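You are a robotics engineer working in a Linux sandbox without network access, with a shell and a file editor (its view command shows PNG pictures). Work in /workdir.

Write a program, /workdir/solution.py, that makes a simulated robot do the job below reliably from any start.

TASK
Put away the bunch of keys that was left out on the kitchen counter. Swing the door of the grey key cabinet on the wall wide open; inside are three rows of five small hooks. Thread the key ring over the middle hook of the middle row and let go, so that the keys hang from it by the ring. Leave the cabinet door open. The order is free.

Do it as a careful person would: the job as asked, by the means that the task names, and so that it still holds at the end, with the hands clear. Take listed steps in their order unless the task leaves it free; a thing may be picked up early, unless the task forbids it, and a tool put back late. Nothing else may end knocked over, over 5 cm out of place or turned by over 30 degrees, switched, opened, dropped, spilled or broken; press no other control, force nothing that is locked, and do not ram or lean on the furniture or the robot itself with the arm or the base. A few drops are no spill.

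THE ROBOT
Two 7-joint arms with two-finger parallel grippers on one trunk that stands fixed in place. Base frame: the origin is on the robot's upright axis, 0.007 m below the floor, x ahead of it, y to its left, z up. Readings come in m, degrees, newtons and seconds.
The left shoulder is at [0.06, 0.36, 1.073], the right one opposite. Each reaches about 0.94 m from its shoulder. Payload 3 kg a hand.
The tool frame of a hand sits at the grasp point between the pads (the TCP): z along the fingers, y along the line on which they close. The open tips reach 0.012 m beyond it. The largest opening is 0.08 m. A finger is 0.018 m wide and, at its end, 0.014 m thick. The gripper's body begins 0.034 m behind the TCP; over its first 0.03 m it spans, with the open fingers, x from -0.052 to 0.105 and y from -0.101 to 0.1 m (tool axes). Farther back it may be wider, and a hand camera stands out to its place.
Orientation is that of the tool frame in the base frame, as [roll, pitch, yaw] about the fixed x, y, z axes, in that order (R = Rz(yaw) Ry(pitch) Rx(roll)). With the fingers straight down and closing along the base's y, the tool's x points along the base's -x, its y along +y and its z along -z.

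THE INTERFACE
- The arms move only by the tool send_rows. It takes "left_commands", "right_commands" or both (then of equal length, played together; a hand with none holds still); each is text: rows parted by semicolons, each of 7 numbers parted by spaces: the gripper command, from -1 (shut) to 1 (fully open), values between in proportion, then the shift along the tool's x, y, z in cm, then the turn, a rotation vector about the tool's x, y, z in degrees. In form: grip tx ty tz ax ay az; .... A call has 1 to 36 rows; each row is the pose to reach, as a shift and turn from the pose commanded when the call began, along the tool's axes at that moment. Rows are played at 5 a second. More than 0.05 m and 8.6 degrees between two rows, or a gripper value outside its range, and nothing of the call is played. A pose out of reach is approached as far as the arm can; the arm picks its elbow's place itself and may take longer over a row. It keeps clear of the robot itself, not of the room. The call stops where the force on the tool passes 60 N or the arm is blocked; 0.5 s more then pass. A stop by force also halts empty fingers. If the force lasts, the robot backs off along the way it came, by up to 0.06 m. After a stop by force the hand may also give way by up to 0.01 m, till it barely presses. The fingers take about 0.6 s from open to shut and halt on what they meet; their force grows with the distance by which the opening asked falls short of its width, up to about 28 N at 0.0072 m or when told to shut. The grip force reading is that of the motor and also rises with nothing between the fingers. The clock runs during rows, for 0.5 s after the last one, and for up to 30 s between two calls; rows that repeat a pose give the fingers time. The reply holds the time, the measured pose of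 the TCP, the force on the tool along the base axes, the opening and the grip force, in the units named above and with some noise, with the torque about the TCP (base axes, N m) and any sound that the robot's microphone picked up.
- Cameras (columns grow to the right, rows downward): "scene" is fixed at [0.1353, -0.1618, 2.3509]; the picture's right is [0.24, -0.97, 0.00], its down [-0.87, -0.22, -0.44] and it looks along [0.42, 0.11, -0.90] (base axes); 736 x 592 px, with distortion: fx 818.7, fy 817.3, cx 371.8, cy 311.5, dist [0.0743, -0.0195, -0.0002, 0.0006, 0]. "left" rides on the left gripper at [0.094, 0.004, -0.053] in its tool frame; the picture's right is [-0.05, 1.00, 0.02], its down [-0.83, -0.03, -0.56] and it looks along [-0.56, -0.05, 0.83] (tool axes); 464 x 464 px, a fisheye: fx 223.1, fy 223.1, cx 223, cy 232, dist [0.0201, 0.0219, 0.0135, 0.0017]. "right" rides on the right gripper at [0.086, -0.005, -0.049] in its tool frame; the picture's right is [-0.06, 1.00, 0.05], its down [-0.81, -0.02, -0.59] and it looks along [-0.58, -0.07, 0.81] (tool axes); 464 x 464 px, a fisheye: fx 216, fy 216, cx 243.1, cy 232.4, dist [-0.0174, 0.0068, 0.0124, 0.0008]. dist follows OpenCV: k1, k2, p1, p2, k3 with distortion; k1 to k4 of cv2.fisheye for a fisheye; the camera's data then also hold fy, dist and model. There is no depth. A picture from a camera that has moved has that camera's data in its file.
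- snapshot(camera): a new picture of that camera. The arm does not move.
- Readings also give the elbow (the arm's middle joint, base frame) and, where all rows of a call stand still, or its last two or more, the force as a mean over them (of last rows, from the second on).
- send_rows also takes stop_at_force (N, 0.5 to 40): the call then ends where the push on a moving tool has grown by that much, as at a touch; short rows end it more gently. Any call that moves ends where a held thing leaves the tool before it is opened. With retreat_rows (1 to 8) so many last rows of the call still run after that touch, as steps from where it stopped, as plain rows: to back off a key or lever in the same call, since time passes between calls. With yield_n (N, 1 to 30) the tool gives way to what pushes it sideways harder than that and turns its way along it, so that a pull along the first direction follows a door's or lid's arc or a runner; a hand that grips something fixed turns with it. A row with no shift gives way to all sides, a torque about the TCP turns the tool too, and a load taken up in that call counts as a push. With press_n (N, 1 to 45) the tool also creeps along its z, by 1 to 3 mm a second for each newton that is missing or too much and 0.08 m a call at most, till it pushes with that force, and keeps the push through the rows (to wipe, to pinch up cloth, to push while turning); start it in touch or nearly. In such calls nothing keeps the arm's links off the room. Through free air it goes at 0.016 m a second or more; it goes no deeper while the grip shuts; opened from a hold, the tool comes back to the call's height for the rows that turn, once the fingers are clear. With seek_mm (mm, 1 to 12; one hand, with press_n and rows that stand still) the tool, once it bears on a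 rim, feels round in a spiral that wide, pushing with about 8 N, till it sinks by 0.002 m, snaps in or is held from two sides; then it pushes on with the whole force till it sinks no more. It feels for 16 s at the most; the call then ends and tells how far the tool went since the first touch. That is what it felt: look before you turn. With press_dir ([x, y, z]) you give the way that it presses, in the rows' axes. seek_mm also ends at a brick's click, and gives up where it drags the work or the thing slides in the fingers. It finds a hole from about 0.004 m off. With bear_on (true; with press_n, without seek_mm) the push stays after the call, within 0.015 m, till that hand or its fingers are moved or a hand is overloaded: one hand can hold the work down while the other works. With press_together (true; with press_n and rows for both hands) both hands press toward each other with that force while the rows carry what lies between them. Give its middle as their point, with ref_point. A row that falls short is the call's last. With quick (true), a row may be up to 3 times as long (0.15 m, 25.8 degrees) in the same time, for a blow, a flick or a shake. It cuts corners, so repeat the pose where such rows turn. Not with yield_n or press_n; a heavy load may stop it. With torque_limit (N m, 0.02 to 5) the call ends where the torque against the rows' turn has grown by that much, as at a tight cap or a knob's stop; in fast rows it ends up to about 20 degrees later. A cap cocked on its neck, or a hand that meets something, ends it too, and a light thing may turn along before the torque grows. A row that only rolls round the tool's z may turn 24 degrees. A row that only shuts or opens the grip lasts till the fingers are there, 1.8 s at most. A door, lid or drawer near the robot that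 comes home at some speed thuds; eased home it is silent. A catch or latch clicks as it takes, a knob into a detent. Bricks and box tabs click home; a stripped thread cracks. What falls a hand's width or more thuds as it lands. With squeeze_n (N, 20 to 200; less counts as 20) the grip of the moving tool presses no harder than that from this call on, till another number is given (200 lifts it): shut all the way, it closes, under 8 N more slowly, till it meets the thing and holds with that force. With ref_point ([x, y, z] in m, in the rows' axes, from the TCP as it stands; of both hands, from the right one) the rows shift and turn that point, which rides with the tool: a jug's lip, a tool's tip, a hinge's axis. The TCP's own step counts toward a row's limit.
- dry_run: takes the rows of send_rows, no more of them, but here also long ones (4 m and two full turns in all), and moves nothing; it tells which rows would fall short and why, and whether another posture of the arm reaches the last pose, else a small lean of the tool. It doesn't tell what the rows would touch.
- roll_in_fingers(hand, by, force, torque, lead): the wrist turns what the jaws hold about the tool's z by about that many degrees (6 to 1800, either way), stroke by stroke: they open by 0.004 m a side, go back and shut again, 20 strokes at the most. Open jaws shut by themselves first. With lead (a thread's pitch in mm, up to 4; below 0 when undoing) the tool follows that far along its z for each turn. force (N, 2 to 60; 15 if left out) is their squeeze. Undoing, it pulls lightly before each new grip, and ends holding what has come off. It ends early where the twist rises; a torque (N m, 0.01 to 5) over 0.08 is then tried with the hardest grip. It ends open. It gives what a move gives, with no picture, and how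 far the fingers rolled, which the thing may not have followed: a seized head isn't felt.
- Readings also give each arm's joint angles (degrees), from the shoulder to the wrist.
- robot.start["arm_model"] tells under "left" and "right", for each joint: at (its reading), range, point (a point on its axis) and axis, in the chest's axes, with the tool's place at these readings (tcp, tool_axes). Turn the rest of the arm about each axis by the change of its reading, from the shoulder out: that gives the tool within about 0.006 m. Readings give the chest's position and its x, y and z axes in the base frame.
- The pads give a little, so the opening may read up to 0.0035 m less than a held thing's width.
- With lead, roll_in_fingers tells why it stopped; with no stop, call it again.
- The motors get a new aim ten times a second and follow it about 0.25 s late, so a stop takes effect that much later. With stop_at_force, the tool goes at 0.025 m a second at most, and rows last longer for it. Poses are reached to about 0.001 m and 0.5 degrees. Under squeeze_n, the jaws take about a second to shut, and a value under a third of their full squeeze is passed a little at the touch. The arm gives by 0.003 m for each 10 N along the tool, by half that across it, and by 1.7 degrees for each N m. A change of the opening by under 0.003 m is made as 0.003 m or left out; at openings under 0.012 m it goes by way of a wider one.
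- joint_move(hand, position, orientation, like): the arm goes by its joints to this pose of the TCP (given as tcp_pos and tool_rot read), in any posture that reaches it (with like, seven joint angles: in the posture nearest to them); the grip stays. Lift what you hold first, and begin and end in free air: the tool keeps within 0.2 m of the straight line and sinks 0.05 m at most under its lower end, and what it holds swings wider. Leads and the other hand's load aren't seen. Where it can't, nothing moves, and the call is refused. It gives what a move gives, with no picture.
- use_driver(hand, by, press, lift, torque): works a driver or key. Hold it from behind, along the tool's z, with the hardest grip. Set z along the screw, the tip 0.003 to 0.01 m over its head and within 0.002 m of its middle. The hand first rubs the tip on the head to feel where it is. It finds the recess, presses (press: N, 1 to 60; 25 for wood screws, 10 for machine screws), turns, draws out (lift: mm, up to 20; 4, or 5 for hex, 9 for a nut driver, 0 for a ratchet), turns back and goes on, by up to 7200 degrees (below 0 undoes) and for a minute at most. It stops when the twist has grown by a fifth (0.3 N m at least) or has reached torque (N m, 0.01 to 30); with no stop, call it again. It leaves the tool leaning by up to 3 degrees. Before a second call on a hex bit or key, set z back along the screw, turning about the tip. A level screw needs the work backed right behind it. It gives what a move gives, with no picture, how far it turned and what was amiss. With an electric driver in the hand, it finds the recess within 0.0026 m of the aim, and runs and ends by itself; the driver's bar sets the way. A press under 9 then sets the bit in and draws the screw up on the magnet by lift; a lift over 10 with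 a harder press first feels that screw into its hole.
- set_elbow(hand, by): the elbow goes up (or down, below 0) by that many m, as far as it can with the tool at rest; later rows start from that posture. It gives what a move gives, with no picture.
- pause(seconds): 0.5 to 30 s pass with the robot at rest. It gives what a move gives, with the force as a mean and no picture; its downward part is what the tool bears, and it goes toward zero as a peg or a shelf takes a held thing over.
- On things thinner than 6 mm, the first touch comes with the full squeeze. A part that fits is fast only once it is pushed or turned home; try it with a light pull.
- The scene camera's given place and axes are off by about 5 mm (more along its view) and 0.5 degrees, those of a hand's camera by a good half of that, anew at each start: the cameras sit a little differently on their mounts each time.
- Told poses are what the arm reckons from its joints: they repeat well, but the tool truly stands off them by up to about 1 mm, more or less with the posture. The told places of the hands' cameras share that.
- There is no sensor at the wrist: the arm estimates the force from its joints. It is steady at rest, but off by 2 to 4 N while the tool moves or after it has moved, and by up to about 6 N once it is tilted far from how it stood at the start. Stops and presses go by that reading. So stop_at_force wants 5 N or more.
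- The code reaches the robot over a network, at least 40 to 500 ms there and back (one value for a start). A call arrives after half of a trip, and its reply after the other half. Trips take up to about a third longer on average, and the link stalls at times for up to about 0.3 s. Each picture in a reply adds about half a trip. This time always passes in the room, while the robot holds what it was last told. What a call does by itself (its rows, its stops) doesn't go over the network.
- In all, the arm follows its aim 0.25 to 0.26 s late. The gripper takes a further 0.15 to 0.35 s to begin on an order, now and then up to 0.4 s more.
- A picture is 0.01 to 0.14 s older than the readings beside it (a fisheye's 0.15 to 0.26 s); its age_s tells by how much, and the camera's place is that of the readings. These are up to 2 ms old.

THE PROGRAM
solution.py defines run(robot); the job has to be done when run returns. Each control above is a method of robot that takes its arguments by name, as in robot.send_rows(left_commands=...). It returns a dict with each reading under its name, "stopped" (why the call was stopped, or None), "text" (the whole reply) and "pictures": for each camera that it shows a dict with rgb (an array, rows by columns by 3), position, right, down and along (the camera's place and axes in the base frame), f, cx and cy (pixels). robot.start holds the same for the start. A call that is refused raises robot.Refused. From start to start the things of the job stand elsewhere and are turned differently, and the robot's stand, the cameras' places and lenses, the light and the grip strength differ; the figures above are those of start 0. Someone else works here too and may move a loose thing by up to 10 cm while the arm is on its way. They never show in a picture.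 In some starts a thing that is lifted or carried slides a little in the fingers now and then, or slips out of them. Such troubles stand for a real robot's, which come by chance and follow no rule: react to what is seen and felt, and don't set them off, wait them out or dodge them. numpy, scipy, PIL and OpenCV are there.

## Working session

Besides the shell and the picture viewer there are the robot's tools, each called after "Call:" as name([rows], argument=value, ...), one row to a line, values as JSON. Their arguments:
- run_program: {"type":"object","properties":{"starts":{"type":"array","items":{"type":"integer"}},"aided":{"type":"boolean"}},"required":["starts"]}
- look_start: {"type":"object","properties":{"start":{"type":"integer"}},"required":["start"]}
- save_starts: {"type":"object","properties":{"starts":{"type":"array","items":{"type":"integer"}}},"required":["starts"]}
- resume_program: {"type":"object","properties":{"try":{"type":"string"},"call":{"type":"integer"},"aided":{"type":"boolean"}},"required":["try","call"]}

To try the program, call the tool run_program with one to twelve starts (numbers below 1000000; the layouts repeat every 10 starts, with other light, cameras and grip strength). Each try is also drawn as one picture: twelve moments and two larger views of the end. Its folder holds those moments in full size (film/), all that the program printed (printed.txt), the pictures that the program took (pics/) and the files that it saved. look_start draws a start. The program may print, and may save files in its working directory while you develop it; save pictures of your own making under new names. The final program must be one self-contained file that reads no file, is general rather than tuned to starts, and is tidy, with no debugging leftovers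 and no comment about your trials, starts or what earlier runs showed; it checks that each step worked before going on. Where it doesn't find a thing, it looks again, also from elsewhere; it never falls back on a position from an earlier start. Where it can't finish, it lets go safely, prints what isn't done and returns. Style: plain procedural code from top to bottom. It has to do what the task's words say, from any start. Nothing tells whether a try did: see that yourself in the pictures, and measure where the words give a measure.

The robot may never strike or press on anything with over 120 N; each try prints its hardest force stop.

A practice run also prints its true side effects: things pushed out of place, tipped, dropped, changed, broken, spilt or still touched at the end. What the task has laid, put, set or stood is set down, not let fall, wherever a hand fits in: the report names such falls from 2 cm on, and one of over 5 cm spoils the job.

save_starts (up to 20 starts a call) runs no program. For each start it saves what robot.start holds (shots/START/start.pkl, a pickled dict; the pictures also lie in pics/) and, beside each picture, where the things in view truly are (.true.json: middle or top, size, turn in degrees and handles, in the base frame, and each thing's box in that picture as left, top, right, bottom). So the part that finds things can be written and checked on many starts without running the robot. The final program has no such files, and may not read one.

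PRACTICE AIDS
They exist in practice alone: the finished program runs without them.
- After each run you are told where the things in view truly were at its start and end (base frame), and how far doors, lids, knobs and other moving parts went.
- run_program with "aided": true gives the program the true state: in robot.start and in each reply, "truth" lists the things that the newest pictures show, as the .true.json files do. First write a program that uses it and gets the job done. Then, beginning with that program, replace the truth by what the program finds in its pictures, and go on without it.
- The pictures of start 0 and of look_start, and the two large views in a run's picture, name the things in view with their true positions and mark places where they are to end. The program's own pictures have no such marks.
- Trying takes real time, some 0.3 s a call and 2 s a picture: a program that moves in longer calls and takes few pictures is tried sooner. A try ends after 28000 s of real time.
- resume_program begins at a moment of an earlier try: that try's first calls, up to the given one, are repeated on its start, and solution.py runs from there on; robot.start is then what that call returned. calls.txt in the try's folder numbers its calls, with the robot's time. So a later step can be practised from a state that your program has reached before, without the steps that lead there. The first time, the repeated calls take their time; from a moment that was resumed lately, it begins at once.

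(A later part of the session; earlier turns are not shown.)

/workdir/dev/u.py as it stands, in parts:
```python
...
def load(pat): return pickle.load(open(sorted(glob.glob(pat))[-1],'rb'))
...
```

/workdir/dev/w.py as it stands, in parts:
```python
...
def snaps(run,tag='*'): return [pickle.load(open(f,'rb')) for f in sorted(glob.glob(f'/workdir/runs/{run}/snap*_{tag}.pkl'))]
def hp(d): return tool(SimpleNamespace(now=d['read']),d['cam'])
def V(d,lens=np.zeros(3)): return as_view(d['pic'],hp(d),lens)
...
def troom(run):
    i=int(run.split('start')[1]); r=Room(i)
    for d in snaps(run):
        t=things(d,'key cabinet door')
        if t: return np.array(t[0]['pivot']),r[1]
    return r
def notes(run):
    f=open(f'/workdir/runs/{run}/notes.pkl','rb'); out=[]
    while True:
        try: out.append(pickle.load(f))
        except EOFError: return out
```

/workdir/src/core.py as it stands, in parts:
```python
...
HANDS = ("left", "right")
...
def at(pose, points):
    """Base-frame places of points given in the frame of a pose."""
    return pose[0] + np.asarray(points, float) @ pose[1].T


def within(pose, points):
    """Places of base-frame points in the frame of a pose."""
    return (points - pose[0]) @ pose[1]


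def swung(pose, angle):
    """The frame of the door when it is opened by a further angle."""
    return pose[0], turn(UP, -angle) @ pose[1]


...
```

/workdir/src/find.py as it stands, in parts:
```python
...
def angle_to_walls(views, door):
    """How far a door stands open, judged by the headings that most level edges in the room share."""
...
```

```bash
cd /workdir; cp -r src /tmp/src_042; cat > /tmp/c.py <<'EOF'
exec(open('/workdir/dev/w.py').read())
BODY=np.array([(x,y,-0.05) for x in(-0.03,0.03) for y in(-0.1,-0.05,0.05,0.1)]+[(-0.052,0,-0.05),(0.12,0,-0.05)])
for r in sorted(glob.glob('/workdir/runs/042*')):
    run=r.split('/')[-1]; R=troom(run); out=[]
    est=[x for n,w,x,s in notes(run) if w=='door']
    for d in snaps(run):
        if 'lay_over' in d['tag']:
            u,n,_=within(R,at(hp(d),BODY)).T; out.append('%s%.0f'%(d['tag'].split('/')[-1][0],1000*np.min(u-np.where(n<0.115,-0.185,-0.231))))
    st=pickle.load(open(r+'/start.pkl','rb')); ov=[V({'pic':st['pictures'][h],'read':st,'cam':h}) for h in HANDS]
    c=swung(est[0],-angle_to_walls(ov,est[0]))
    print(run,*out,'frame err',(1000*(within(R,at(c,(-0.23,0.3,0)))-(-0.23,0.3,0))).round())
EOF
python /tmp/c.py
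```

```text
042_start40 f82 m48 m64 l40 m65 m49 l44 m81 m66 frame err [ 1. -4. -1.]
042_start41 f75 m40 m55 l49 m64 m48 l41 m82 m66 frame err [-3. -5. -4.]
042_start42 f79 m38 m54 l22 m64 m81 frame err [ 2. -3.  3.]
042_start43 f79 m40 m56 l60 m74 m59 frame err [-0. -1. -1.]
042_start44 f77 m26 m41 l18 m55 m39 l33 m75 m59 frame err [-3. -7.  1.]
042_start45 f78 m28 m44 l8 m55 m71 frame err [-1. -3. -5.]
042_start46 f80 m26 m41 l15 m45 m29 l24 m71 m55 frame err [-1. -4.  0.]
042_start47 f74 m22 m73 l47 m78 m27 l56 m99 m49 frame err [-1. -8.  0.]
042_start48 f79 m5 m57 l42 m67 m16 l45 m88 m37 frame err [-0. -3. -2.]
042_start49 f83 m42 m60 l24 m62 m44 l39 m75 m59 frame err [ 2. -2.  1.]
```

```bash
cd /workdir && dev/mk final && wc -l solution.py && cat solution.py | sed -n 1,330p
```

```text
870 solution.py
870 solution.py
"""Hangs the bunch of keys from the counter on the middle hook of the key cabinet.

The left hand pulls the door ajar by its knob and lays the keys so that their blades
overhang the plaques they lie on. The hand that reaches the hook takes them by the
blades, which leaves the ring free, pushes the door wide open and threads the ring.

A pose is a pair (position, axes as columns). Lengths are in m and angles in degrees.
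The cabinet's frame sits on the hinge at the door's mid-height; its axes run along the
wall toward the door's free edge, out of the wall, and up.
"""
import itertools
import math
from types import SimpleNamespace

import cv2
import numpy as np
from scipy.spatial.transform import Rotation

UP = np.array([0.0, 0.0, 1.0])
HANDS = ("left", "right")


class Trouble(Exception):
    """A step could not be done."""


# ---------------------------------------------------------------- geometry

def unit(v):
    v = np.asarray(v, float)
    return v / np.linalg.norm(v, axis=-1, keepdims=True)


def heading(angle):
    return np.array([math.cos(math.radians(angle)), math.sin(math.radians(angle)), 0.0])


def bearing(direction, zero):
    """Angle about the vertical from one direction to another, within half a turn."""
    return math.degrees(math.atan2(np.cross(zero, direction)[2], np.dot(zero[:2], direction[:2])))


def turn(axis, angle):
    return Rotation.from_rotvec(unit(axis) * angle, degrees=True).as_matrix()


def turn_between(axes, other):
    """Rotation vector, in the first axes, that leads to the other ones."""
    return Rotation.from_matrix(axes.T @ other).as_rotvec(degrees=True)


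def facing(direction, pitch):
    """Tool axes with the fingers pitched down from a level direction and the camera below."""
    z = direction * math.cos(math.radians(pitch)) - UP * math.sin(math.radians(pitch))
    y = np.cross(UP, direction)
    return np.column_stack([np.cross(y, z), y, z])


def flat_axes(direction, angle):
    """Level axes whose x is turned by an angle from a direction."""
    x = turn(UP, angle) @ direction
    return np.column_stack([x, np.cross(UP, x), UP])


def at(pose, points):
    """Base-frame places of points given in the frame of a pose."""
    return pose[0] + np.asarray(points, float) @ pose[1].T


def within(pose, points):
    """Places of base-frame points in the frame of a pose."""
    return (points - pose[0]) @ pose[1]


def swung(pose, angle):
    """The frame of the door when it is opened by a further angle."""
    return pose[0], turn(UP, -angle) @ pose[1]


# ---------------------------------------------------------------- moving the arms

def set_up(robot):
    rig = SimpleNamespace(robot=robot, now=dict(robot.start), aim={}, grip={}, shoulder={}, lens={})
    for hand in HANDS:
        rig.aim[hand] = tool(rig, hand)
        rig.grip[hand] = 1.0
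        rig.shoulder[hand] = np.add(rig.now["chest position"], rig.now["arm_model"][hand]["point"][0])
        rig.lens[hand] = np.zeros(3)
    return rig


def tool(rig, hand):
    axes = Rotation.from_euler("xyz", rig.now[hand + "_tool_rot"], degrees=True).as_matrix()
    return np.array(rig.now[hand + "_tcp_pos"], float), axes


def holds(rig, hand):
    """Whether the jaws are shut on something as wide as the knob or the fanned blades."""
    return rig.grip[hand] < 0 and rig.now[hand + "_opening"] > 0.015


def in_reach(rig, hand, position, axes):
    """Whether the arm reaches a pose with its elbow still a little bent."""
    fingers = axes[:, 2]
    wrist = position - 0.207 * fingers - rig.shoulder[hand]
    return math.hypot(wrist @ fingers, np.linalg.norm(np.cross(wrist, fingers)) - 0.088) < 0.712


def from_above(rig, hand, position, camera_side):
    """A pose with level jaws and the fingers as nearly straight down as the arm's reach allows."""
    for lean in sorted(range(-45, 46), key=abs):
        axes = facing(-camera_side, 90 + lean)
        if in_reach(rig, hand, position, axes):
            return position, axes
    raise Trouble(f"the keys are out of the {hand} arm's reach")


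def rest(rig, hand, seconds):
    rig.now.update(rig.robot.pause(seconds=seconds))
    rig.aim[hand] = tool(rig, hand)


def apart(pose, other):
    """How much two poses differ, with a degree counted as 3 mm."""
    return np.linalg.norm(other[0] - pose[0]) + 0.003 * np.linalg.norm(turn_between(pose[1], other[1]))


def in_steps(first, way, step):
    """The poses, a short step apart, that lead from one pose through others."""
    poses = []
    for (start, start_axes), (position, axes) in zip([first, *way], way):
        twist = turn_between(start_axes, axes)
        count = math.ceil(max(1, np.linalg.norm(position - start) / step, np.linalg.norm(twist) / 7))
        for part in np.arange(1, count + 1) / count:
            turned = Rotation.from_rotvec(twist * part, degrees=True).as_matrix()
            poses.append((start + (position - start) * part, start_axes @ turned))
    return poses


def go(rig, hand, *way, step=0.03, opening=None, hold=0, may_stop=False, **options):
    """Moves a tool through poses. Tells whether it was stopped, where a stop is allowed for."""
    if opening is not None:
        rig.grip[hand] = opening / 0.04 - 1
    poses = in_steps(rig.aim[hand], way, step) + [way[-1] if way else rig.aim[hand]] * hold
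    for _ in range(20):
        batch, aim = poses[:36], rig.aim[hand]
        rows = [[rig.grip[hand], *within(aim, p) * 100, *turn_between(aim[1], a)] for p, a in batch]
        text = "; ".join(" ".join(f"{value:.4f}" for value in row) for row in rows)
        rig.now.update(rig.robot.send_rows(**{hand + "_commands": text}, **options))
        stopped, reached = rig.now["stopped"], tool(rig, hand)
        fell_short = "out of reach" in rig.now["text"] or apart(reached, batch[-1]) > 0.025
        rig.aim[hand] = reached if stopped or fell_short else batch[-1]
        if stopped and may_stop:
            rest(rig, hand, 1.5)  # jaws that have lost their load shut in this time
        if stopped and (may_stop or "stop_at_force" in options):
            return True
        if stopped:
            raise Trouble(f"the {hand} hand was stopped on its way")
        if fell_short:  # the call ended at the row in question, so the rest is sent anew
            misses = [apart(reached, pose) for pose in batch]
            if min(misses) > 0.04:
                break
            poses = in_steps(reached, poses[np.argmin(misses) + 1:], step)
        else:
            poses = poses[36:]
        if not poses:
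            return False
    raise Trouble(f"the {hand} hand fell short of its goal")


def nudge(rig, hand, shift, **options):
    position, axes = rig.aim[hand]
    return go(rig, hand, (position + shift, axes), **options)


def feel(rig, hand, shift, step=0.002):
    """Shifts a tool slowly and tells whether it met something. Only a stop that recurs on the spot counts."""
    position, axes = rig.aim[hand]
    last_stop = None
    for _ in range(5):
        if not go(rig, hand, (position + shift, axes), step=step, hold=2, stop_at_force=6):
            return False
        stop = rig.aim[hand][0] @ unit(shift)
        if last_stop is not None and stop < last_stop + 0.0015:
            break
        last_stop = stop
    return True


def swing(rig, hand, goal, posture):
    """Takes the arm through free air to a pose, in a posture like the given joint angles."""
    angles = Rotation.from_matrix(goal[1]).as_euler("xyz", degrees=True)
    try:
        rig.now.update(rig.robot.joint_move(
            hand=hand, position=goal[0].tolist(), orientation=angles.tolist(), like=posture))
    except rig.robot.Refused:
        go(rig, hand, goal)
        return
    rig.aim[hand] = tool(rig, hand)
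    if rig.now["stopped"]:
        raise Trouble(f"the {hand} hand was {rig.now['stopped']}")


def parking_pose(hand):
    return np.array([0.22, 0.45 if hand == "left" else -0.36, 1.45]), facing(heading(0), 90)


def park(rig, hand):
    swing(rig, hand, parking_pose(hand), [0, -40, 0, 90, 0, 125, -20])


# ---------------------------------------------------------------- pictures and outline fitting

def blurred(image, sigma):
    return cv2.GaussianBlur(image, (0, 0), sigma) if sigma else image


def edge_field(rgb):
    """Edge directions as doubled angles, about equally strong for faint and hard edges."""
    red, green, blue = np.sqrt(rgb.astype(np.float32) + 4).transpose(2, 0, 1)
    tensor = 0
    for layer, sigma in (((red + green + blue) / 3, 0.7), (red - blue, 1.2)):
        right, down = (cv2.Scharr(blurred(layer, sigma), -1, *order) for order in ((1, 0), (0, 1)))
        tensor = tensor + np.dstack([right ** 2 - down ** 2, 2 * right * down, right ** 2 + down ** 2])
    strength = np.sqrt(tensor[..., 2:]) + 1e-6
    around = blurred(strength, 4)[..., None] + 1.5 * np.median(strength)
    return tensor[..., :2] / strength / (around + 0.3 * strength)


def as_view(picture, hand_pose, lens_shift):
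    return SimpleNamespace(
        rgb=picture["rgb"], edges=edge_field(picture["rgb"]), hand=hand_pose,
        pose=(picture["position"] + hand_pose[1] @ lens_shift,
              np.column_stack([picture["right"], picture["down"], picture["along"]])),
        focal=np.array([picture["f"], picture["fy"]]), centre=np.array([picture["cx"], picture["cy"]]),
        bend=np.r_[picture["dist"][3::-1], 1])


def look(rig, hand):
    """A picture from a hand's camera, taken once the hand has come to rest."""
    rest(rig, hand, 0.5)
    return as_view(rig.robot.snapshot(camera=hand)["pictures"][hand], rig.aim[hand], rig.lens[hand])


def pixels(view, points):
    local = within(view.pose, points)
    radius = np.hypot(local[..., 0], local[..., 1]) + 1e-9
    angle = np.minimum(np.arctan2(radius, local[..., 2]), 1.5)
    scale = angle * np.polyval(view.bend, angle ** 2) / radius
    return view.centre + view.focal * local[..., :2] * scale[..., None]


def rays(view, places):
    flat = (places - view.centre) / view.focal
    radius = np.linalg.norm(flat, axis=-1, keepdims=True) + 1e-9
    angles = np.linspace(0, 1.5, 500)
    angle = np.interp(radius, angles * np.polyval(view.bend, angles ** 2), angles)
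    return np.concatenate([flat / radius * np.sin(angle), np.cos(angle)], axis=-1) @ view.pose[1].T


def sample(image, places):
    return cv2.remap(image, places.astype(np.float32), None, cv2.INTER_LINEAR)


def strokes(corners, spacing, closed=False):
    """A line through the corners as short strokes: an array of (start, end) pairs."""
    corners = np.array(list(corners) + list(corners[:closed]), float)
    pieces = []
    for a, b in zip(corners, corners[1:]):
        marks = np.linspace(a, b, 1 + math.ceil(np.linalg.norm(b - a) / spacing))
        pieces.append(np.stack([marks[:-1], marks[1:]], axis=1))
    return np.concatenate(pieces)


def circle(centre, radius, normal_axis, spacing):
    angles = np.linspace(0, 2 * math.pi, 1 + math.ceil(2 * math.pi * radius / spacing))
    rim = np.insert(np.c_[np.cos(angles), np.sin(angles)], normal_axis, 0, axis=1)
    return strokes(centre + radius * rim, spacing)


def agreement(view, field, outlines):
    """For each of several outlines, how well its strokes lie along edges of the picture."""
    ends = pixels(view, outlines)
    x, y = np.moveaxis(ends[:, :, 1] - ends[:, :, 0], -1, 0)
    found = sample(field, ends.mean(axis=2))
    return np.mean((found[..., 0] * (y * y - x * x) - found[..., 1] * 2 * x * y) / (x * x + y * y + 1e-6), axis=1)


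def fit(views, outlines_for, spread, blurs=(3, 2, 2, 1, 1, 0, 0, 0, 0, 0), count=300):
    """Searches the changes, of about the given spread, that lay an outline onto the edges seen.

    outlines_for turns rows of changes into outlines in the base frame. Returns the best
    change and its agreement with the picture that bears it out least.
    """
    random = np.random.default_rng(0)
    best = random.normal(size=(count, len(spread)))
    for sigma in blurs:
        fields = [blurred(view.edges, sigma) * (1 + sigma / 2) for view in views]
        for _ in range(3):
            a, b, c = best[random.integers(len(best), size=(3, count))]
            tried = np.vstack([best, a + (b - c) * random.uniform(0.2, 0.9, (count, 1))])
            outlines = outlines_for(tried * spread)
            scores = np.array([agreement(*pair, outlines) for pair in zip(views, fields)])
            order = np.argsort(0.003 * np.sum(tried ** 2, axis=1) - scores.mean(axis=0))
            best = tried[order[:count // 6]]
    return best[0] * spread, scores[:, order[0]].min()


def moved(pose, changes):
    """Poses that differ from one by shifts and rotation vectors along its own axes."""
    turns = Rotation.from_rotvec(changes[..., 3:6], degrees=True).as_matrix()
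    return at(pose, changes[..., :3]), pose[1] @ turns


def placed(poses, outline):
    """An outline at each of several poses."""
    return poses[0][:, None, None] + np.einsum("pij,sej->psei", poses[1], outline, optimize=True)


def fit_upright(views, pose, outline, shift, twist, **options):
    """The pose, shifted and turned about the vertical, at which an outline fits best; and its score."""
    spread = np.r_[np.ones(3) * shift, 0, 0, twist]
    change, score = fit(views, lambda changes: placed(moved(pose, changes), outline), spread, **options)
    return moved(pose, change), score


# ---------------------------------------------------------------- the hands' cameras

def pad_outline():
    """The edges of the open hand's black pads that its own camera sees, in the tool frame."""
```

```bash
cd /workdir && sed -n 330,900p solution.py | head -c 29000
```

```text
    """The edges of the open hand's black pads that its own camera sees, in the tool frame."""
    side = strokes([(8.8, 40.3, 9.4), (8.8, 49.3, 9.4), (8.8, 49.3, -5.5)], 2.3)
    back = strokes([(8.8, 48.6, -5.5), (-8.8, 48.6, -5.5), (-8.8, 40.3, -5.5), (-8.8, 40.3, 9.4)], 3)
    pad = np.concatenate([side, back]) / 1000
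    return np.concatenate([pad, pad * [1, -1, 1]])


def lens_offset(view):
    """How far a camera sits off its told place, judged by the pads; and how clearly they are seen."""
    return fit([view], lambda shifts: at(view.hand, pad_outline() - shifts[:, None, None]), np.full(3, 0.005))


def tune_camera(rig, hand, view, next_pose):
    """Corrects a camera's place by a picture, or by one from the hand's next pose if that is unclear."""
    shift, score = lens_offset(view)
    go(rig, hand, next_pose)
    if score < 0.6:
        shift, score = lens_offset(look(rig, hand))
    if score > 0.4:
        rig.lens[hand] = shift


# ---------------------------------------------------------------- seeing the cabinet

KNOB = np.array([0.253, 0.026, -0.036])
LOCK = np.array([0.263, 0.004, 0.079])
LABEL = np.array([0.1285, 0.0, 0.079])
MIDDLE_RAIL = np.array([0.1505, -0.0683, 0.026])
HOOK_TIP = MIDDLE_RAIL + (0, 0.027, -0.0107)
HOOK_BOWL = MIDDLE_RAIL + (0, 0.015, -0.018)


def wall_axes(along):
    return np.column_stack([along, np.cross(along, UP), UP])


def door_rim(depth):
    corners = [(0.003, depth, -0.177), (0.297, depth, -0.177), (0.297, depth, 0.177), (0.003, depth, 0.177)]
    return strokes(corners, 0.012, closed=True)


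def door_outline():
    return np.concatenate([door_rim(0.002), circle(KNOB, 0.0175, 1, 0.006), circle(LOCK, 0.011, 1, 0.006)])


def cabinet_outline():
    """The front rim of the open cabinet, its three rails and the stems of their hooks."""
    corners = np.array([(-1, 0, -1), (1, 0, -1), (1, 0, 1), (-1, 0, 1)])
    parts = [strokes((MIDDLE_RAIL[0], -0.018, 0) + corners * half, 0.025)
             for half in ((0.15, 0, 0.18), (0.138, 0, 0.168))]
    for row, edge in itertools.product((-1, 0, 1), (-1, 1)):
        rail = MIDDLE_RAIL + UP * 0.11 * row
        parts.append(strokes(rail + [(-0.13, 0, 0.01 * edge), (0.13, 0, 0.01 * edge)], 0.02))
        for x in np.arange(-2, 3) * 0.052 + 0.0015 * edge:
            parts.append(strokes(rail + [(x, 0.0065, -0.002), (x, 0.0065, -0.015)], 0.005))
    return np.concatenate(parts)


def angle_to_walls(views, door):
    """How far a door stands open, judged by the headings that most level edges in the room share."""
    tried, votes = np.arange(-6, 36, 0.25), 0
    for view in views:
        field = blurred(view.edges, 2.5)[:int(pixels(view, view.hand[0])[1]) - 30]
        rows, columns = np.nonzero(np.linalg.norm(field, axis=2) > 0.35)
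        places = np.c_[columns, rows]
        across = np.arctan2(field[rows, columns, 1], field[rows, columns, 0]) / 2
        planes = unit(np.cross(rays(view, places), rays(view, places + np.c_[-np.sin(across), np.cos(across)])))
        planes = planes[np.linalg.norm((places - view.centre) / view.focal, axis=1) < 0.95] @ door[1]
        misses = np.radians(tried)[:, None] + np.arctan2(planes[:, 1], planes[:, 0])
        weights = (abs(planes[:, 2]) > 0.15) * (1 - planes[:, 2] ** 2)
        votes = votes + np.exp(60 * (np.cos(4 * misses) - 1)) @ weights
    return tried[votes.argmax()]


def label_pattern(grain):
    canvas = np.zeros((200, 700), np.uint8)
    cv2.putText(canvas, "CHAVES", (30, 150), cv2.FONT_HERSHEY_SIMPLEX, 4, 255, 16)
    left, top, width, height = cv2.boundingRect(canvas)
    size = round(0.161 / grain), round(0.028 / grain)
    word = cv2.resize(canvas[top:top + height, left:left + width], size, interpolation=cv2.INTER_AREA)
    return blurred(np.pad(word, 5).astype(np.float32), 0.8)


def likeness(image, pattern):
    """Normalised correlation with a pattern, damped where the image is flat."""
    window = pattern.shape[::-1]
    variance = cv2.blur(image ** 2, window) - cv2.blur(image, window) ** 2
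    kernel = (pattern - pattern.mean()) / (pattern.std() * pattern.size)
    return cv2.filter2D(image, -1, kernel) / np.sqrt(variance + 0.03 ** 2)


def spot_door(view):
    """A rough pose of the door, from the word written on it; None if that is not in the picture."""
    grain = 0.003
    pattern = label_pattern(grain)
    grey = np.log(view.rgb.mean(axis=2, dtype=np.float32) + 10)
    down, across = np.mgrid[-100:100, -230:230] * grain
    best, door = 0.6, None
    for angle in range(0, 360, 12):
        axes = wall_axes(heading(angle))
        if axes[:, 1] @ view.pose[1][:, 2] > 0:
            continue
        for distance in np.geomspace(0.2, 0.9, 34):
            plane = at((view.pose[0], axes), np.dstack([across, np.full_like(down, -distance), -down]))
            _, score, _, (column, row) = cv2.minMaxLoc(likeness(sample(grey, pixels(view, plane)), pattern))
            if score > best:
                best, door = score, (plane[row, column] - axes @ LABEL, axes)
    return door


def door_angle(view, cabinet):
    """How far the door stands open, judged by its upper edge and its free edge as seen from inside."""
    angles = np.arange(30, 130)
    outline = strokes([(0.02, -0.016, 0.177), (0.297, -0.016, 0.177), (0.297, -0.016, 0.0)], 0.008)
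    scores = agreement(view, blurred(view.edges, 2), np.array([at(swung(cabinet, a), outline) for a in angles]))
    return angles[scores.argmax()]


# ---------------------------------------------------------------- seeing the keys

RING = np.array([-0.0222, -0.0008, 0.0])
FAN = ((-30.0, -0.0011), (1.4, 0.0011), (32.5, 0.0034))
KEYS_HEIGHT = 0.0035
PLAQUE = np.array([0.055, 0.0375, 0.0])


def keys_outline():
    """The ring and the three keys that fan out from it along x, as seen from above."""
    sides = [strokes([(9.5, 10.9, 0), (25.6, 10.9, 0)], 2.4), strokes([(30.6, 4.3, 0), (55, 4.3, 0)], 3.5)]
    ends = [strokes([(x, -half, 0), (x, half, 0)], 2.4) for x, half in ((6.5, 8), (28.6, 8), (57, 2))]
    key = np.concatenate(sides + [side * [1, -1, 1] for side in sides] + ends + [circle((13.2, 0, 0), 3.5, 2, 2.8)])
    outline = circle(UP * 0.0014, 0.0135, 2, 0.0027)
    for angle, height in FAN:
        covered = np.all(abs(outline.mean(axis=1) @ turn(UP, angle) - (0.0177, 0, 0)) < 0.0115, axis=1)
        outline = np.concatenate([outline[~covered], at((UP * height, turn(UP, angle)), key / 1000)])
    return RING + outline


def plaque_outline():
    return strokes(PLAQUE * [(1, 1, 0), (-1, 1, 0), (-1, -1, 0), (1, -1, 0)], 0.004, closed=True)


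def spot_flat(view, outline, area, extent, heights=(0,)):
    """The level pose within an area at which an outline matches a picture best; and its score."""
    grain, margin = 0.0012, 60
    rows, columns = (np.arange(-half, half, grain) for half in np.add(extent[::-1], margin * grain))
    planes = [at(area, np.dstack(np.broadcast_arrays(columns, rows[:, None], height))) for height in heights]
    fields = [blurred(edge_field(sample(view.rgb, pixels(view, plane))), 0.8) for plane in planes]
    best, pose = -1, None
    for angle in range(0, 360, 5):
        ends = outline @ turn(UP, angle).T
        x, y, _ = unit(ends[:, 1] - ends[:, 0]).T
        column, row, _ = np.round(ends.mean(axis=1) / grain).astype(int).T + margin
        kernel = np.zeros((2 * margin + 1, 2 * margin + 1, 2), np.float32)
        kernel[row, column] = np.c_[y * y - x * x, -2 * x * y] / len(ends)
        for plane, field in zip(planes, fields):
            scores = sum(cv2.matchTemplate(field[..., k], kernel[..., k], cv2.TM_CCORR) for k in (0, 1))
            _, score, _, (column, row) = cv2.minMaxLoc(scores)
            if score > best:
                best, pose = score, (plane[row + margin, column + margin], area[1] @ turn(UP, angle))
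    return pose, best


def fit_held(view, held):
    """The pose of the keys in the tool frame, brought up to date with a picture; and its score."""
    outline = at(held, keys_outline())
    spread = np.array([0.003, 0.001, 0.0003, 2, 2, 1.5])
    change, score = fit([view], lambda changes: placed(moved(view.hand, changes), outline), spread)
    slide = moved((np.zeros(3), np.eye(3)), change)
    return (at(slide, held[0]), slide[1] @ held[1]), score


def keys_hang(view, cabinet):
    """Whether a picture shows the keys hanging by their ring from the middle hook."""
    out = cabinet[1][:, 1]
    hook = at(cabinet, HOOK_BOWL), np.column_stack([-UP, np.cross(UP, out), out])
    outline = keys_outline() - RING + (0.0095, 0, 0)
    spread = np.array([0.001, 0.001, 0.003, 12, 3, 3])
    _, score = fit([view], lambda changes: placed(moved(hook, changes), outline), spread)
    return score > 0.3


# ---------------------------------------------------------------- working the door

AJAR = 50
CARRY = 15  # pitch of the fingers at which the heads of the held keys rest on the pads


def before(frame, place, pitch, yaw=0):
    """A tool pose at a place in the cabinet's or the door's frame, facing that thing when yaw is 0."""
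    return at(frame, place), facing(turn(UP, yaw) @ -frame[1][:, 1], pitch)


def locate_door(rig, viewpoints):
    for viewpoint in viewpoints:
        go(rig, "left", viewpoint)
        view = look(rig, "left")
        door = spot_door(view)
        if door is not None:
            door, score = fit_upright([view], door, door_outline(), 0.018, 7, blurs=(6, 5, 4, 3, 2, 1, 1, 0, 0, 0))
            if score > 0.45:
                return door
    raise Trouble("the door of the key cabinet was not found")


def find_cabinet(rig):
    """The cabinet's frame and the door's."""
    overview = [as_view(rig.robot.start["pictures"][hand], tool(rig, hand), rig.lens[hand]) for hand in HANDS]
    viewpoints = [(np.array(place), facing(heading(direction), 30)) for place, direction in
                  (((0.38, 0.2, 1.38), -15), ((0.36, 0.14, 1.46), -40), ((0.34, 0.28, 1.44), 10))]
    tune_camera(rig, "right", overview[1], parking_pose("right"))
    tune_camera(rig, "left", overview[0], viewpoints[0])
    door = locate_door(rig, viewpoints)
    return swung(door, -angle_to_walls(overview, door)), door


def pull_ajar(rig, cabinet, door):
    """Opens the door halfway by its knob. Returns the cabinet's frame as seen from close by."""
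    stand_off = np.array([0.19, 0.17, 0.04])
    swing(rig, "left", before(door, stand_off, 35), [40, 10, 0, 90, 0, 30, -45])
    for squeeze in (30, 200, 200):
        views = []
        for place in (stand_off, KNOB + (0, 0.04, 0)):
            go(rig, "left", before(door, place, 35), opening=0.08)
            views.append(look(rig, "left"))
            door, score = fit_upright(views, door, door_outline(), 0.007, 2)
        go(rig, "left", before(door, KNOB, 35), stop_at_force=10)
        go(rig, "left", opening=0, hold=6, squeeze_n=squeeze)
        arc = np.linspace(0, AJAR + bearing(door[1][:, 0], cabinet[1][:, 0]), 20)
        pulled = (holds(rig, "left")
                  and not go(rig, "left", *[before(swung(door, angle), KNOB, 35) for angle in arc], may_stop=True)
                  and holds(rig, "left"))
        go(rig, "left", opening=0.08, hold=3)
        out = np.cross(UP, rig.aim["left"][1][:, 1])
        nudge(rig, "left", out * 0.06)
        if pulled:
            go(rig, "left", before(cabinet, (0.08, 0.36, 0.03), 40))
            return door[0], cabinet[1]
        door = door[0], wall_axes(np.cross(UP, out))
        door = locate_door(rig, [before(door, stand_off + shift, 35) for shift in ((0, 0, 0.04), (-0.05, 0.08, 0.08))])
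    raise Trouble("the door could not be pulled open")


def push_wide_open(rig, cabinet):
    """Pushes the door on from inside with the side of the left hand. Tells whether it is seen wide open."""
    sweep = [before(cabinet, 0.26 * heading(angle) + (0.106, -0.075, 0.11), CARRY) for angle in np.linspace(45, 98, 30)]
    for place in ((0.2, 0.26, 0.14), (0.18, 0.2, 0.11)):
        go(rig, "left", before(cabinet, (0.33, 0.29, 0.11), CARRY), before(cabinet, (0.33, 0.115, 0.11), CARRY))
        go(rig, "left", *sweep, may_stop=True)
        go(rig, "left", before(cabinet, place, CARRY, 20))
        if door_angle(look(rig, "left"), cabinet) > 90:
            return True
    return False


# ---------------------------------------------------------------- fetching the keys

LOWEST_KEY, TOP_KEY = FAN[0][0], FAN[-1][0]
GRIP_REACH = 0.0242
OVERHANG = 0.014
PINCH_OPENING = 0.047


def blade_grip(keys, key):
    """Where the jaws take an outer key's blade together with the middle one's tip; and that blade's direction."""
    place = heading(key) * GRIP_REACH - heading(key + 90) * math.copysign(0.003, key)
    return at(keys, place), keys[1] @ heading(key)


def glide(rig, cabinet, position, yaw, **options):
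    """Moves the left hand over the counter, fingers down, turning its camera to a yaw from the wall's normal."""
    out = cabinet[1][:, 1]
    start, axes = rig.aim["left"]
    way = zip(np.linspace(start, position, 3), np.linspace(bearing(axes[:, 0], out), yaw, 3))
    return go(rig, "left", *[from_above(rig, "left", p, turn(UP, a) @ out) for p, a in way][1:], **options)


def measure_keys(rig, cabinet, guess):
    """The keys, the top plaque and two close views of them; None if they are not where guessed."""
    views = []
    for yaw in sorted((-10, 50), key=lambda yaw: abs(yaw - bearing(rig.aim["left"][1][:, 0], cabinet[1][:, 1]))):
        glide(rig, cabinet, guess[0] + cabinet[1] @ (0.02, 0, 0.07), yaw, opening=PINCH_OPENING)
        views.insert(int(yaw > 0), look(rig, "left"))
    keys, _ = spot_flat(views[0], keys_outline(), guess, (0.05, 0.05), np.linspace(-0.025, 0.025, 9))
    keys, score = fit_upright(views, keys, keys_outline(), 0.005, 3)
    plaque, _ = spot_flat(views[0], plaque_outline(), keys, (0.12, 0.12), (-KEYS_HEIGHT, 0.008, 0.02))
    plaque, plaque_score = fit_upright(views, plaque, plaque_outline(), 0.003, 2)
    return (keys, plaque, views) if score > 0.3 and plaque_score > 0.35 else None


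def find_keys(rig, cabinet):
    """Looks for the keys on the counter, from one place after another, and measures them."""
    counter = at(cabinet, (-0.13, 0.25, -0.375)), cabinet[1][:, [1, 0, 2]]
    for place, yaw in (((-0.05, 0.32, -0.15), 0), ((-0.06, 0.22, -0.23), 30), ((-0.04, 0.38, -0.2), 60)) * 2:
        glide(rig, cabinet, at(cabinet, place), yaw)
        guess, score = spot_flat(look(rig, "left"), keys_outline(), counter, (0.25, 0.11), (-0.02, 0, 0.02))
        found = score > 0.26 and measure_keys(rig, cabinet, guess)
        if found:
            return found
    raise Trouble("the keys were not found on the counter")


def look_again(rig, hand, keys, views):
    """The keys' pose refined by one more picture; None if they no longer lie there."""
    views.append(look(rig, hand))
    keys, score = fit_upright(views, keys, keys_outline(), 0.002, 1.5)
    return keys if score > 0.25 else None


def shift_keys(rig, cabinet, keys, views, key, goal):
    """Pinches the keys with the left fingertips and lays them down at a pose close by."""
    front = cabinet[1][:, 0]
    place, blade = blade_grip(keys, key)
    yaw = bearing(blade, front) + (90 if bearing(blade, front) < 45 else -90)
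    glide(rig, cabinet, place + UP * 0.05 + front * 0.015, yaw)
    blocked = glide(rig, cabinet, place + UP * 0.022, yaw, stop_at_force=10)
    keys = None if blocked else look_again(rig, "left", keys, views)
    if keys is None:
        return
    place, _ = blade_grip(keys, key)
    axes = rig.aim["left"][1]
    go(rig, "left", (place + UP * 0.02, axes), step=0.004)
    feel(rig, "left", -UP * 0.019)
    nudge(rig, "left", UP * 0.0007)  # tips that rest on the plaque would drag it along
    go(rig, "left", opening=0, hold=5, squeeze_n=20)
    if holds(rig, "left"):
        grasp = within(keys, rig.aim["left"][0])
        shift, twist = goal[0] - keys[0], bearing(goal[1][:, 0], keys[1][:, 0])
        rise = UP * (0.0025 + (shift[2] if shift[2] > 0.008 else 0))
        way = []
        for part in np.linspace(0, 1, 7):
            carried = keys[0] + shift * (part, part, 0) + rise, turn(UP, twist * part) @ keys[1]
            way.append(from_above(rig, "left", at(carried, grasp), turn(UP, yaw + twist * part) @ cabinet[1][:, 1]))
        go(rig, "left", *way, (way[-1][0] - UP * 0.0015, way[-1][1]), step=0.006, hold=1, stop_at_force=15)
    go(rig, "left", opening=PINCH_OPENING, hold=3)
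    nudge(rig, "left", UP * 0.03, step=0.02)


def lay_over_edge(rig, cabinet, overhang):
    """Lays the keys so that the lowest one's blade juts out over the plaques' front edge. Returns their pose."""
    front, along, _ = cabinet[1].T
    found = None
    for _ in range(8):
        keys, plaque, views = found or find_keys(rig, cabinet)
        side = max(map(heading, range(0, 360, 90)), key=lambda side: plaque[1] @ side @ front)
        out, edge = plaque[1] @ side, at(plaque, side * PLAQUE + UP * KEYS_HEIGHT)
        place, blade = blade_grip(keys, LOWEST_KEY)
        if (place - edge) @ out > overhang - 0.004 + 0.037 * abs(np.cross(blade, out)[2]):
            return keys
        if -120 < bearing(blade_grip(keys, TOP_KEY)[1], front) < -20:
            key, goal = TOP_KEY, (at(plaque, UP * KEYS_HEIGHT) + (front + along) * 0.008, flat_axes(front, -TOP_KEY))
        else:
            axes = flat_axes(out, -LOWEST_KEY)
            key, goal = LOWEST_KEY, (edge + out * (overhang - GRIP_REACH) + np.cross(out, UP) * 0.012, axes)
        shift_keys(rig, cabinet, keys, views, key, goal)
        found = measure_keys(rig, cabinet, goal)
    raise Trouble("the keys could not be laid ready for a firm grip")


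def take_keys(rig, hand, keys):
    """Grips the overhanging blades squarely. Returns the keys' pose before and in the tool frame, or None."""
    place, blade = blade_grip(keys, LOWEST_KEY)
    views = []
    for offset in (UP * 0.07 - blade * 0.04, UP * 0.028):
        go(rig, hand, from_above(rig, hand, place + offset, blade), opening=PINCH_OPENING)
        keys = look_again(rig, hand, keys, views)
        if keys is None:
            return None
        place, blade = blade_grip(keys, LOWEST_KEY)
    above, axes = from_above(rig, hand, place + UP * 0.022, blade)
    start = place + UP * 0.0025
    go(rig, hand, (above, axes), step=0.004)
    if not feel(rig, hand, start - above):
        go(rig, hand, opening=0, hold=7, squeeze_n=30)
    if not 0.033 < rig.now[hand + "_opening"] < 0.038:
        go(rig, hand, opening=PINCH_OPENING, hold=4)
        return None
    nudge(rig, hand, UP * 0.005, step=0.003, may_stop=True)
    if axes[2, 0] < -0.04:
        # Only blades that lie square to the pads stay put. A hand that had to lean
        # therefore draws back and rights itself while the ring rests on the plaque.
        go(rig, hand, from_above(rig, hand, start + blade * 0.028 + UP * 0.008, blade), step=0.006, may_stop=True)
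        nudge(rig, hand, -UP * 0.011, step=0.002, hold=3, may_stop=True)
        nudge(rig, hand, UP * 0.011, step=0.004, may_stop=True)
    square = facing(-blade, 90)
    return keys, (within((start, square), keys[0]), square.T @ keys[1])


def set_down(rig, hand, depth):
    """Lowers the keys till the hand meets what is below, lets go and rises again."""
    feel(rig, hand, -UP * depth)
    go(rig, hand, opening=PINCH_OPENING, hold=4)
    nudge(rig, hand, UP * 0.05, step=0.012)


def turn_ring_up(rig, cabinet, hand, keys, held):
    """Raises the keys over the plaque and turns them upright. Tells whether they still sit well in the hand."""
    place, blade = blade_grip(keys, LOWEST_KEY)
    spot = within(cabinet, place - blade * 0.035)
    yaws = (15, 0) if hand == "left" else (83, 83)
    way = [from_above(rig, hand, at(cabinet, spot + UP * 0.02), blade),
           before(cabinet, spot + UP * 0.04, 60, yaws[0]), before(cabinet, spot + UP * 0.13, CARRY, yaws[1])]
    go(rig, hand, way[0], step=0.01, may_stop=True)
    if holds(rig, hand):
        go(rig, hand, *way[1:], may_stop=True)
    view = look(rig, hand)
    if not holds(rig, hand):
        return False
    _, score = fit_held(view, held)
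    if score > 0.24:
        return True
    go(rig, hand, way[1], (way[1][0], way[0][1]), stop_at_force=15)
    set_down(rig, hand, 0.04)
    return False


def fetch_keys(rig, cabinet, hand):
    """Gets the keys into a hand, ring upward, clear of the door's swing. Returns their pose in the tool frame."""
    way_out = {"left": [((-0.04, 0.29, 0.11), 0)],
               "right": [((0, 0.28, -0.08), 83), ((0.3, 0.36, 0.05), 90), ((0.52, 0.2, 0.12), 45), ((0.65, 0.06, 0.12), 0)]}
    for attempt in range(4):
        swing(rig, "left", before(cabinet, (-0.05, 0.32, -0.15), 90), [10, 20, 0, 90, 0, 70, -30])
        keys = lay_over_edge(rig, cabinet, OVERHANG + 0.0015 * attempt)
        if hand == "right":
            glide(rig, cabinet, at(cabinet, (0, 0.35, -0.15)), 30)
            swing(rig, "left", before(cabinet, (0.15, 0.62, 0.15), 90), [30, -30, 0, 90, 0, 120, -45])
            go(rig, "right", before(cabinet, (0.42, 0.38, 0.08), 70, 90))
            swing(rig, "right", before(cabinet, (0.03, 0.36, -0.2), 75, 90), [60, 25, -25, 90, 15, 50, -10])
        taken = take_keys(rig, hand, keys)
        if taken and turn_ring_up(rig, cabinet, hand, *taken):
            go(rig, hand, *[before(cabinet, place, CARRY, yaw) for place, yaw in way_out[hand]], may_stop=True)
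            if holds(rig, hand):
                if hand == "left" and abs(rig.now["left_joint angles"][4]) > 100:  # the wrist has wound itself up
                    swing(rig, hand, before(cabinet, (0.05, 0.3, 0.13), CARRY), [10, -30, 0, 110, 60, 25, -60])
                return taken[1]
        nudge(rig, hand, UP * 0.04, step=0.012, opening=PINCH_OPENING)
        if hand == "right":
            go(rig, "right", before(cabinet, (0.1, 0.36, -0.1), 60, 90), before(cabinet, (0.42, 0.38, 0.08), 70, 90))
            park(rig, "right")
        else:
            go(rig, "left", before(cabinet, (-0.03, 0.32, -0.15), 50))
    raise Trouble("the keys could not be picked up")


# ---------------------------------------------------------------- hanging the keys

EYE = RING - (0.0025, 0, 0)


def locate_hooks(rig, cabinet, hand):
    """The cabinet's frame, refined by pictures of its inside."""
    for shift in ((0, 0, 0), (0.02, 0.02, -0.02)):
        views = []
        for place in np.add([(0.2, 0.16, 0.11), (0.15, 0.035, 0.09), (0.2, 0.025, 0.03)], shift):
            go(rig, hand, before(cabinet, place, CARRY))
            views.append(look(rig, hand))
        refined, score = fit_upright(views, cabinet, cabinet_outline(), 0.005, 1.2)
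        if score > 0.4:
            return refined
    raise Trouble("the hooks were not found")


def ring_at(cabinet, held, place):
    """The tool pose that brings the free part of the ring to a place in the cabinet, leaning toward the wall."""
    position, axes = before(cabinet, place, 22)
    return position - axes @ at(held, EYE), axes


def hang_keys(rig, cabinet, hand, held):
    """Threads the ring over the middle hook, lets go once a tug shows that it has caught, and looks."""
    for correction in (0, 0.003, -0.003, 0):
        cabinet = locate_hooks(rig, cabinet, hand)
        out = cabinet[1][:, 1]
        path = np.array([HOOK_TIP + (0, 0.02, 0.006), HOOK_TIP, HOOK_BOWL + (0, 0.004, 0), HOOK_BOWL]) + UP * correction
        go(rig, hand, ring_at(cabinet, held, path[0]), step=0.015)
        if not holds(rig, hand):
            raise Trouble("the keys slipped out of the hand")
        held, score = fit_held(look(rig, hand), held)
        way = [ring_at(cabinet, held, place) for place in path]
        go(rig, hand, *way, step=0.003, stop_at_force=8)
        if (rig.aim[hand][0] - way[-1][0]) @ out < 0.005 and (
                feel(rig, hand, out * 0.004 - UP * 0.018, step=0.001) or feel(rig, hand, out * 0.03)):
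            break
        go(rig, hand, way[0], step=0.003, stop_at_force=10)
    else:
        raise Trouble("the ring did not go over the hook")
    go(rig, hand, opening=0.07, hold=6)
    nudge(rig, hand, out * 0.04, step=0.005)
    seen = []
    for place in ((0.17, 0.06, 0.02), (0.22, 0.2, 0.03)):
        go(rig, hand, before(cabinet, place, 30))
        seen.append(keys_hang(look(rig, hand), cabinet))
    if not any(seen):
        raise Trouble("the keys are not seen on the hook")


# ---------------------------------------------------------------- the job

def let_go(rig, cabinet, hand):
    """Sets keys that are still held down on the counter, beyond the door's swing, and opens the hand."""
    if not holds(rig, hand):
        return
    yaw = 30 if hand == "left" else 90
    way = [before(cabinet, (0.0, 0.39, -0.25), 70, yaw), before(cabinet, (-0.085, 0.39, -0.34), 80, yaw)]
    if within(cabinet, rig.aim[hand][0])[0] > 0.1:
        way.insert(0, before(cabinet, (0.3, 0.3, 0), 45, yaw / 2))
    if go(rig, hand, *way, stop_at_force=15):
        raise Trouble("the way back to the counter is blocked")
    set_down(rig, hand, 0.06)


def run(robot):
    rig = set_up(robot)
    door_open = keys_hung = False
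    cabinet, hand = None, "left"
    try:
        cabinet, door = find_cabinet(rig)
        if in_reach(rig, "left", *before(cabinet, (0.15, -0.05, -0.03), 30)):
            cabinet = pull_ajar(rig, cabinet, door)
            held = fetch_keys(rig, cabinet, hand)
        else:
            hand = "right"
            held = fetch_keys(rig, cabinet, hand)
            cabinet = pull_ajar(rig, cabinet, door)
        door_open = push_wide_open(rig, cabinet)
        if hand == "right":
            go(rig, "left", before(cabinet, (0.2, 0.42, 0.1), 55))
            park(rig, "left")
            go(rig, "right", before(cabinet, (0.4, 0.1, 0.08), CARRY))
        hang_keys(rig, cabinet, hand, held)
        keys_hung = True
    except (Trouble, robot.Refused) as trouble:
        print(f"Stopping: {trouble}.")
        try:
            let_go(rig, cabinet, hand)
        except (Trouble, robot.Refused) as hindrance:
            print(f"The keys could not be set down: {hindrance}.")
    if not door_open:
        print("Not done: the cabinet door is not seen wide open.")
    if not keys_hung:
        print("Not done: the keys do not hang on the middle hook.")
```

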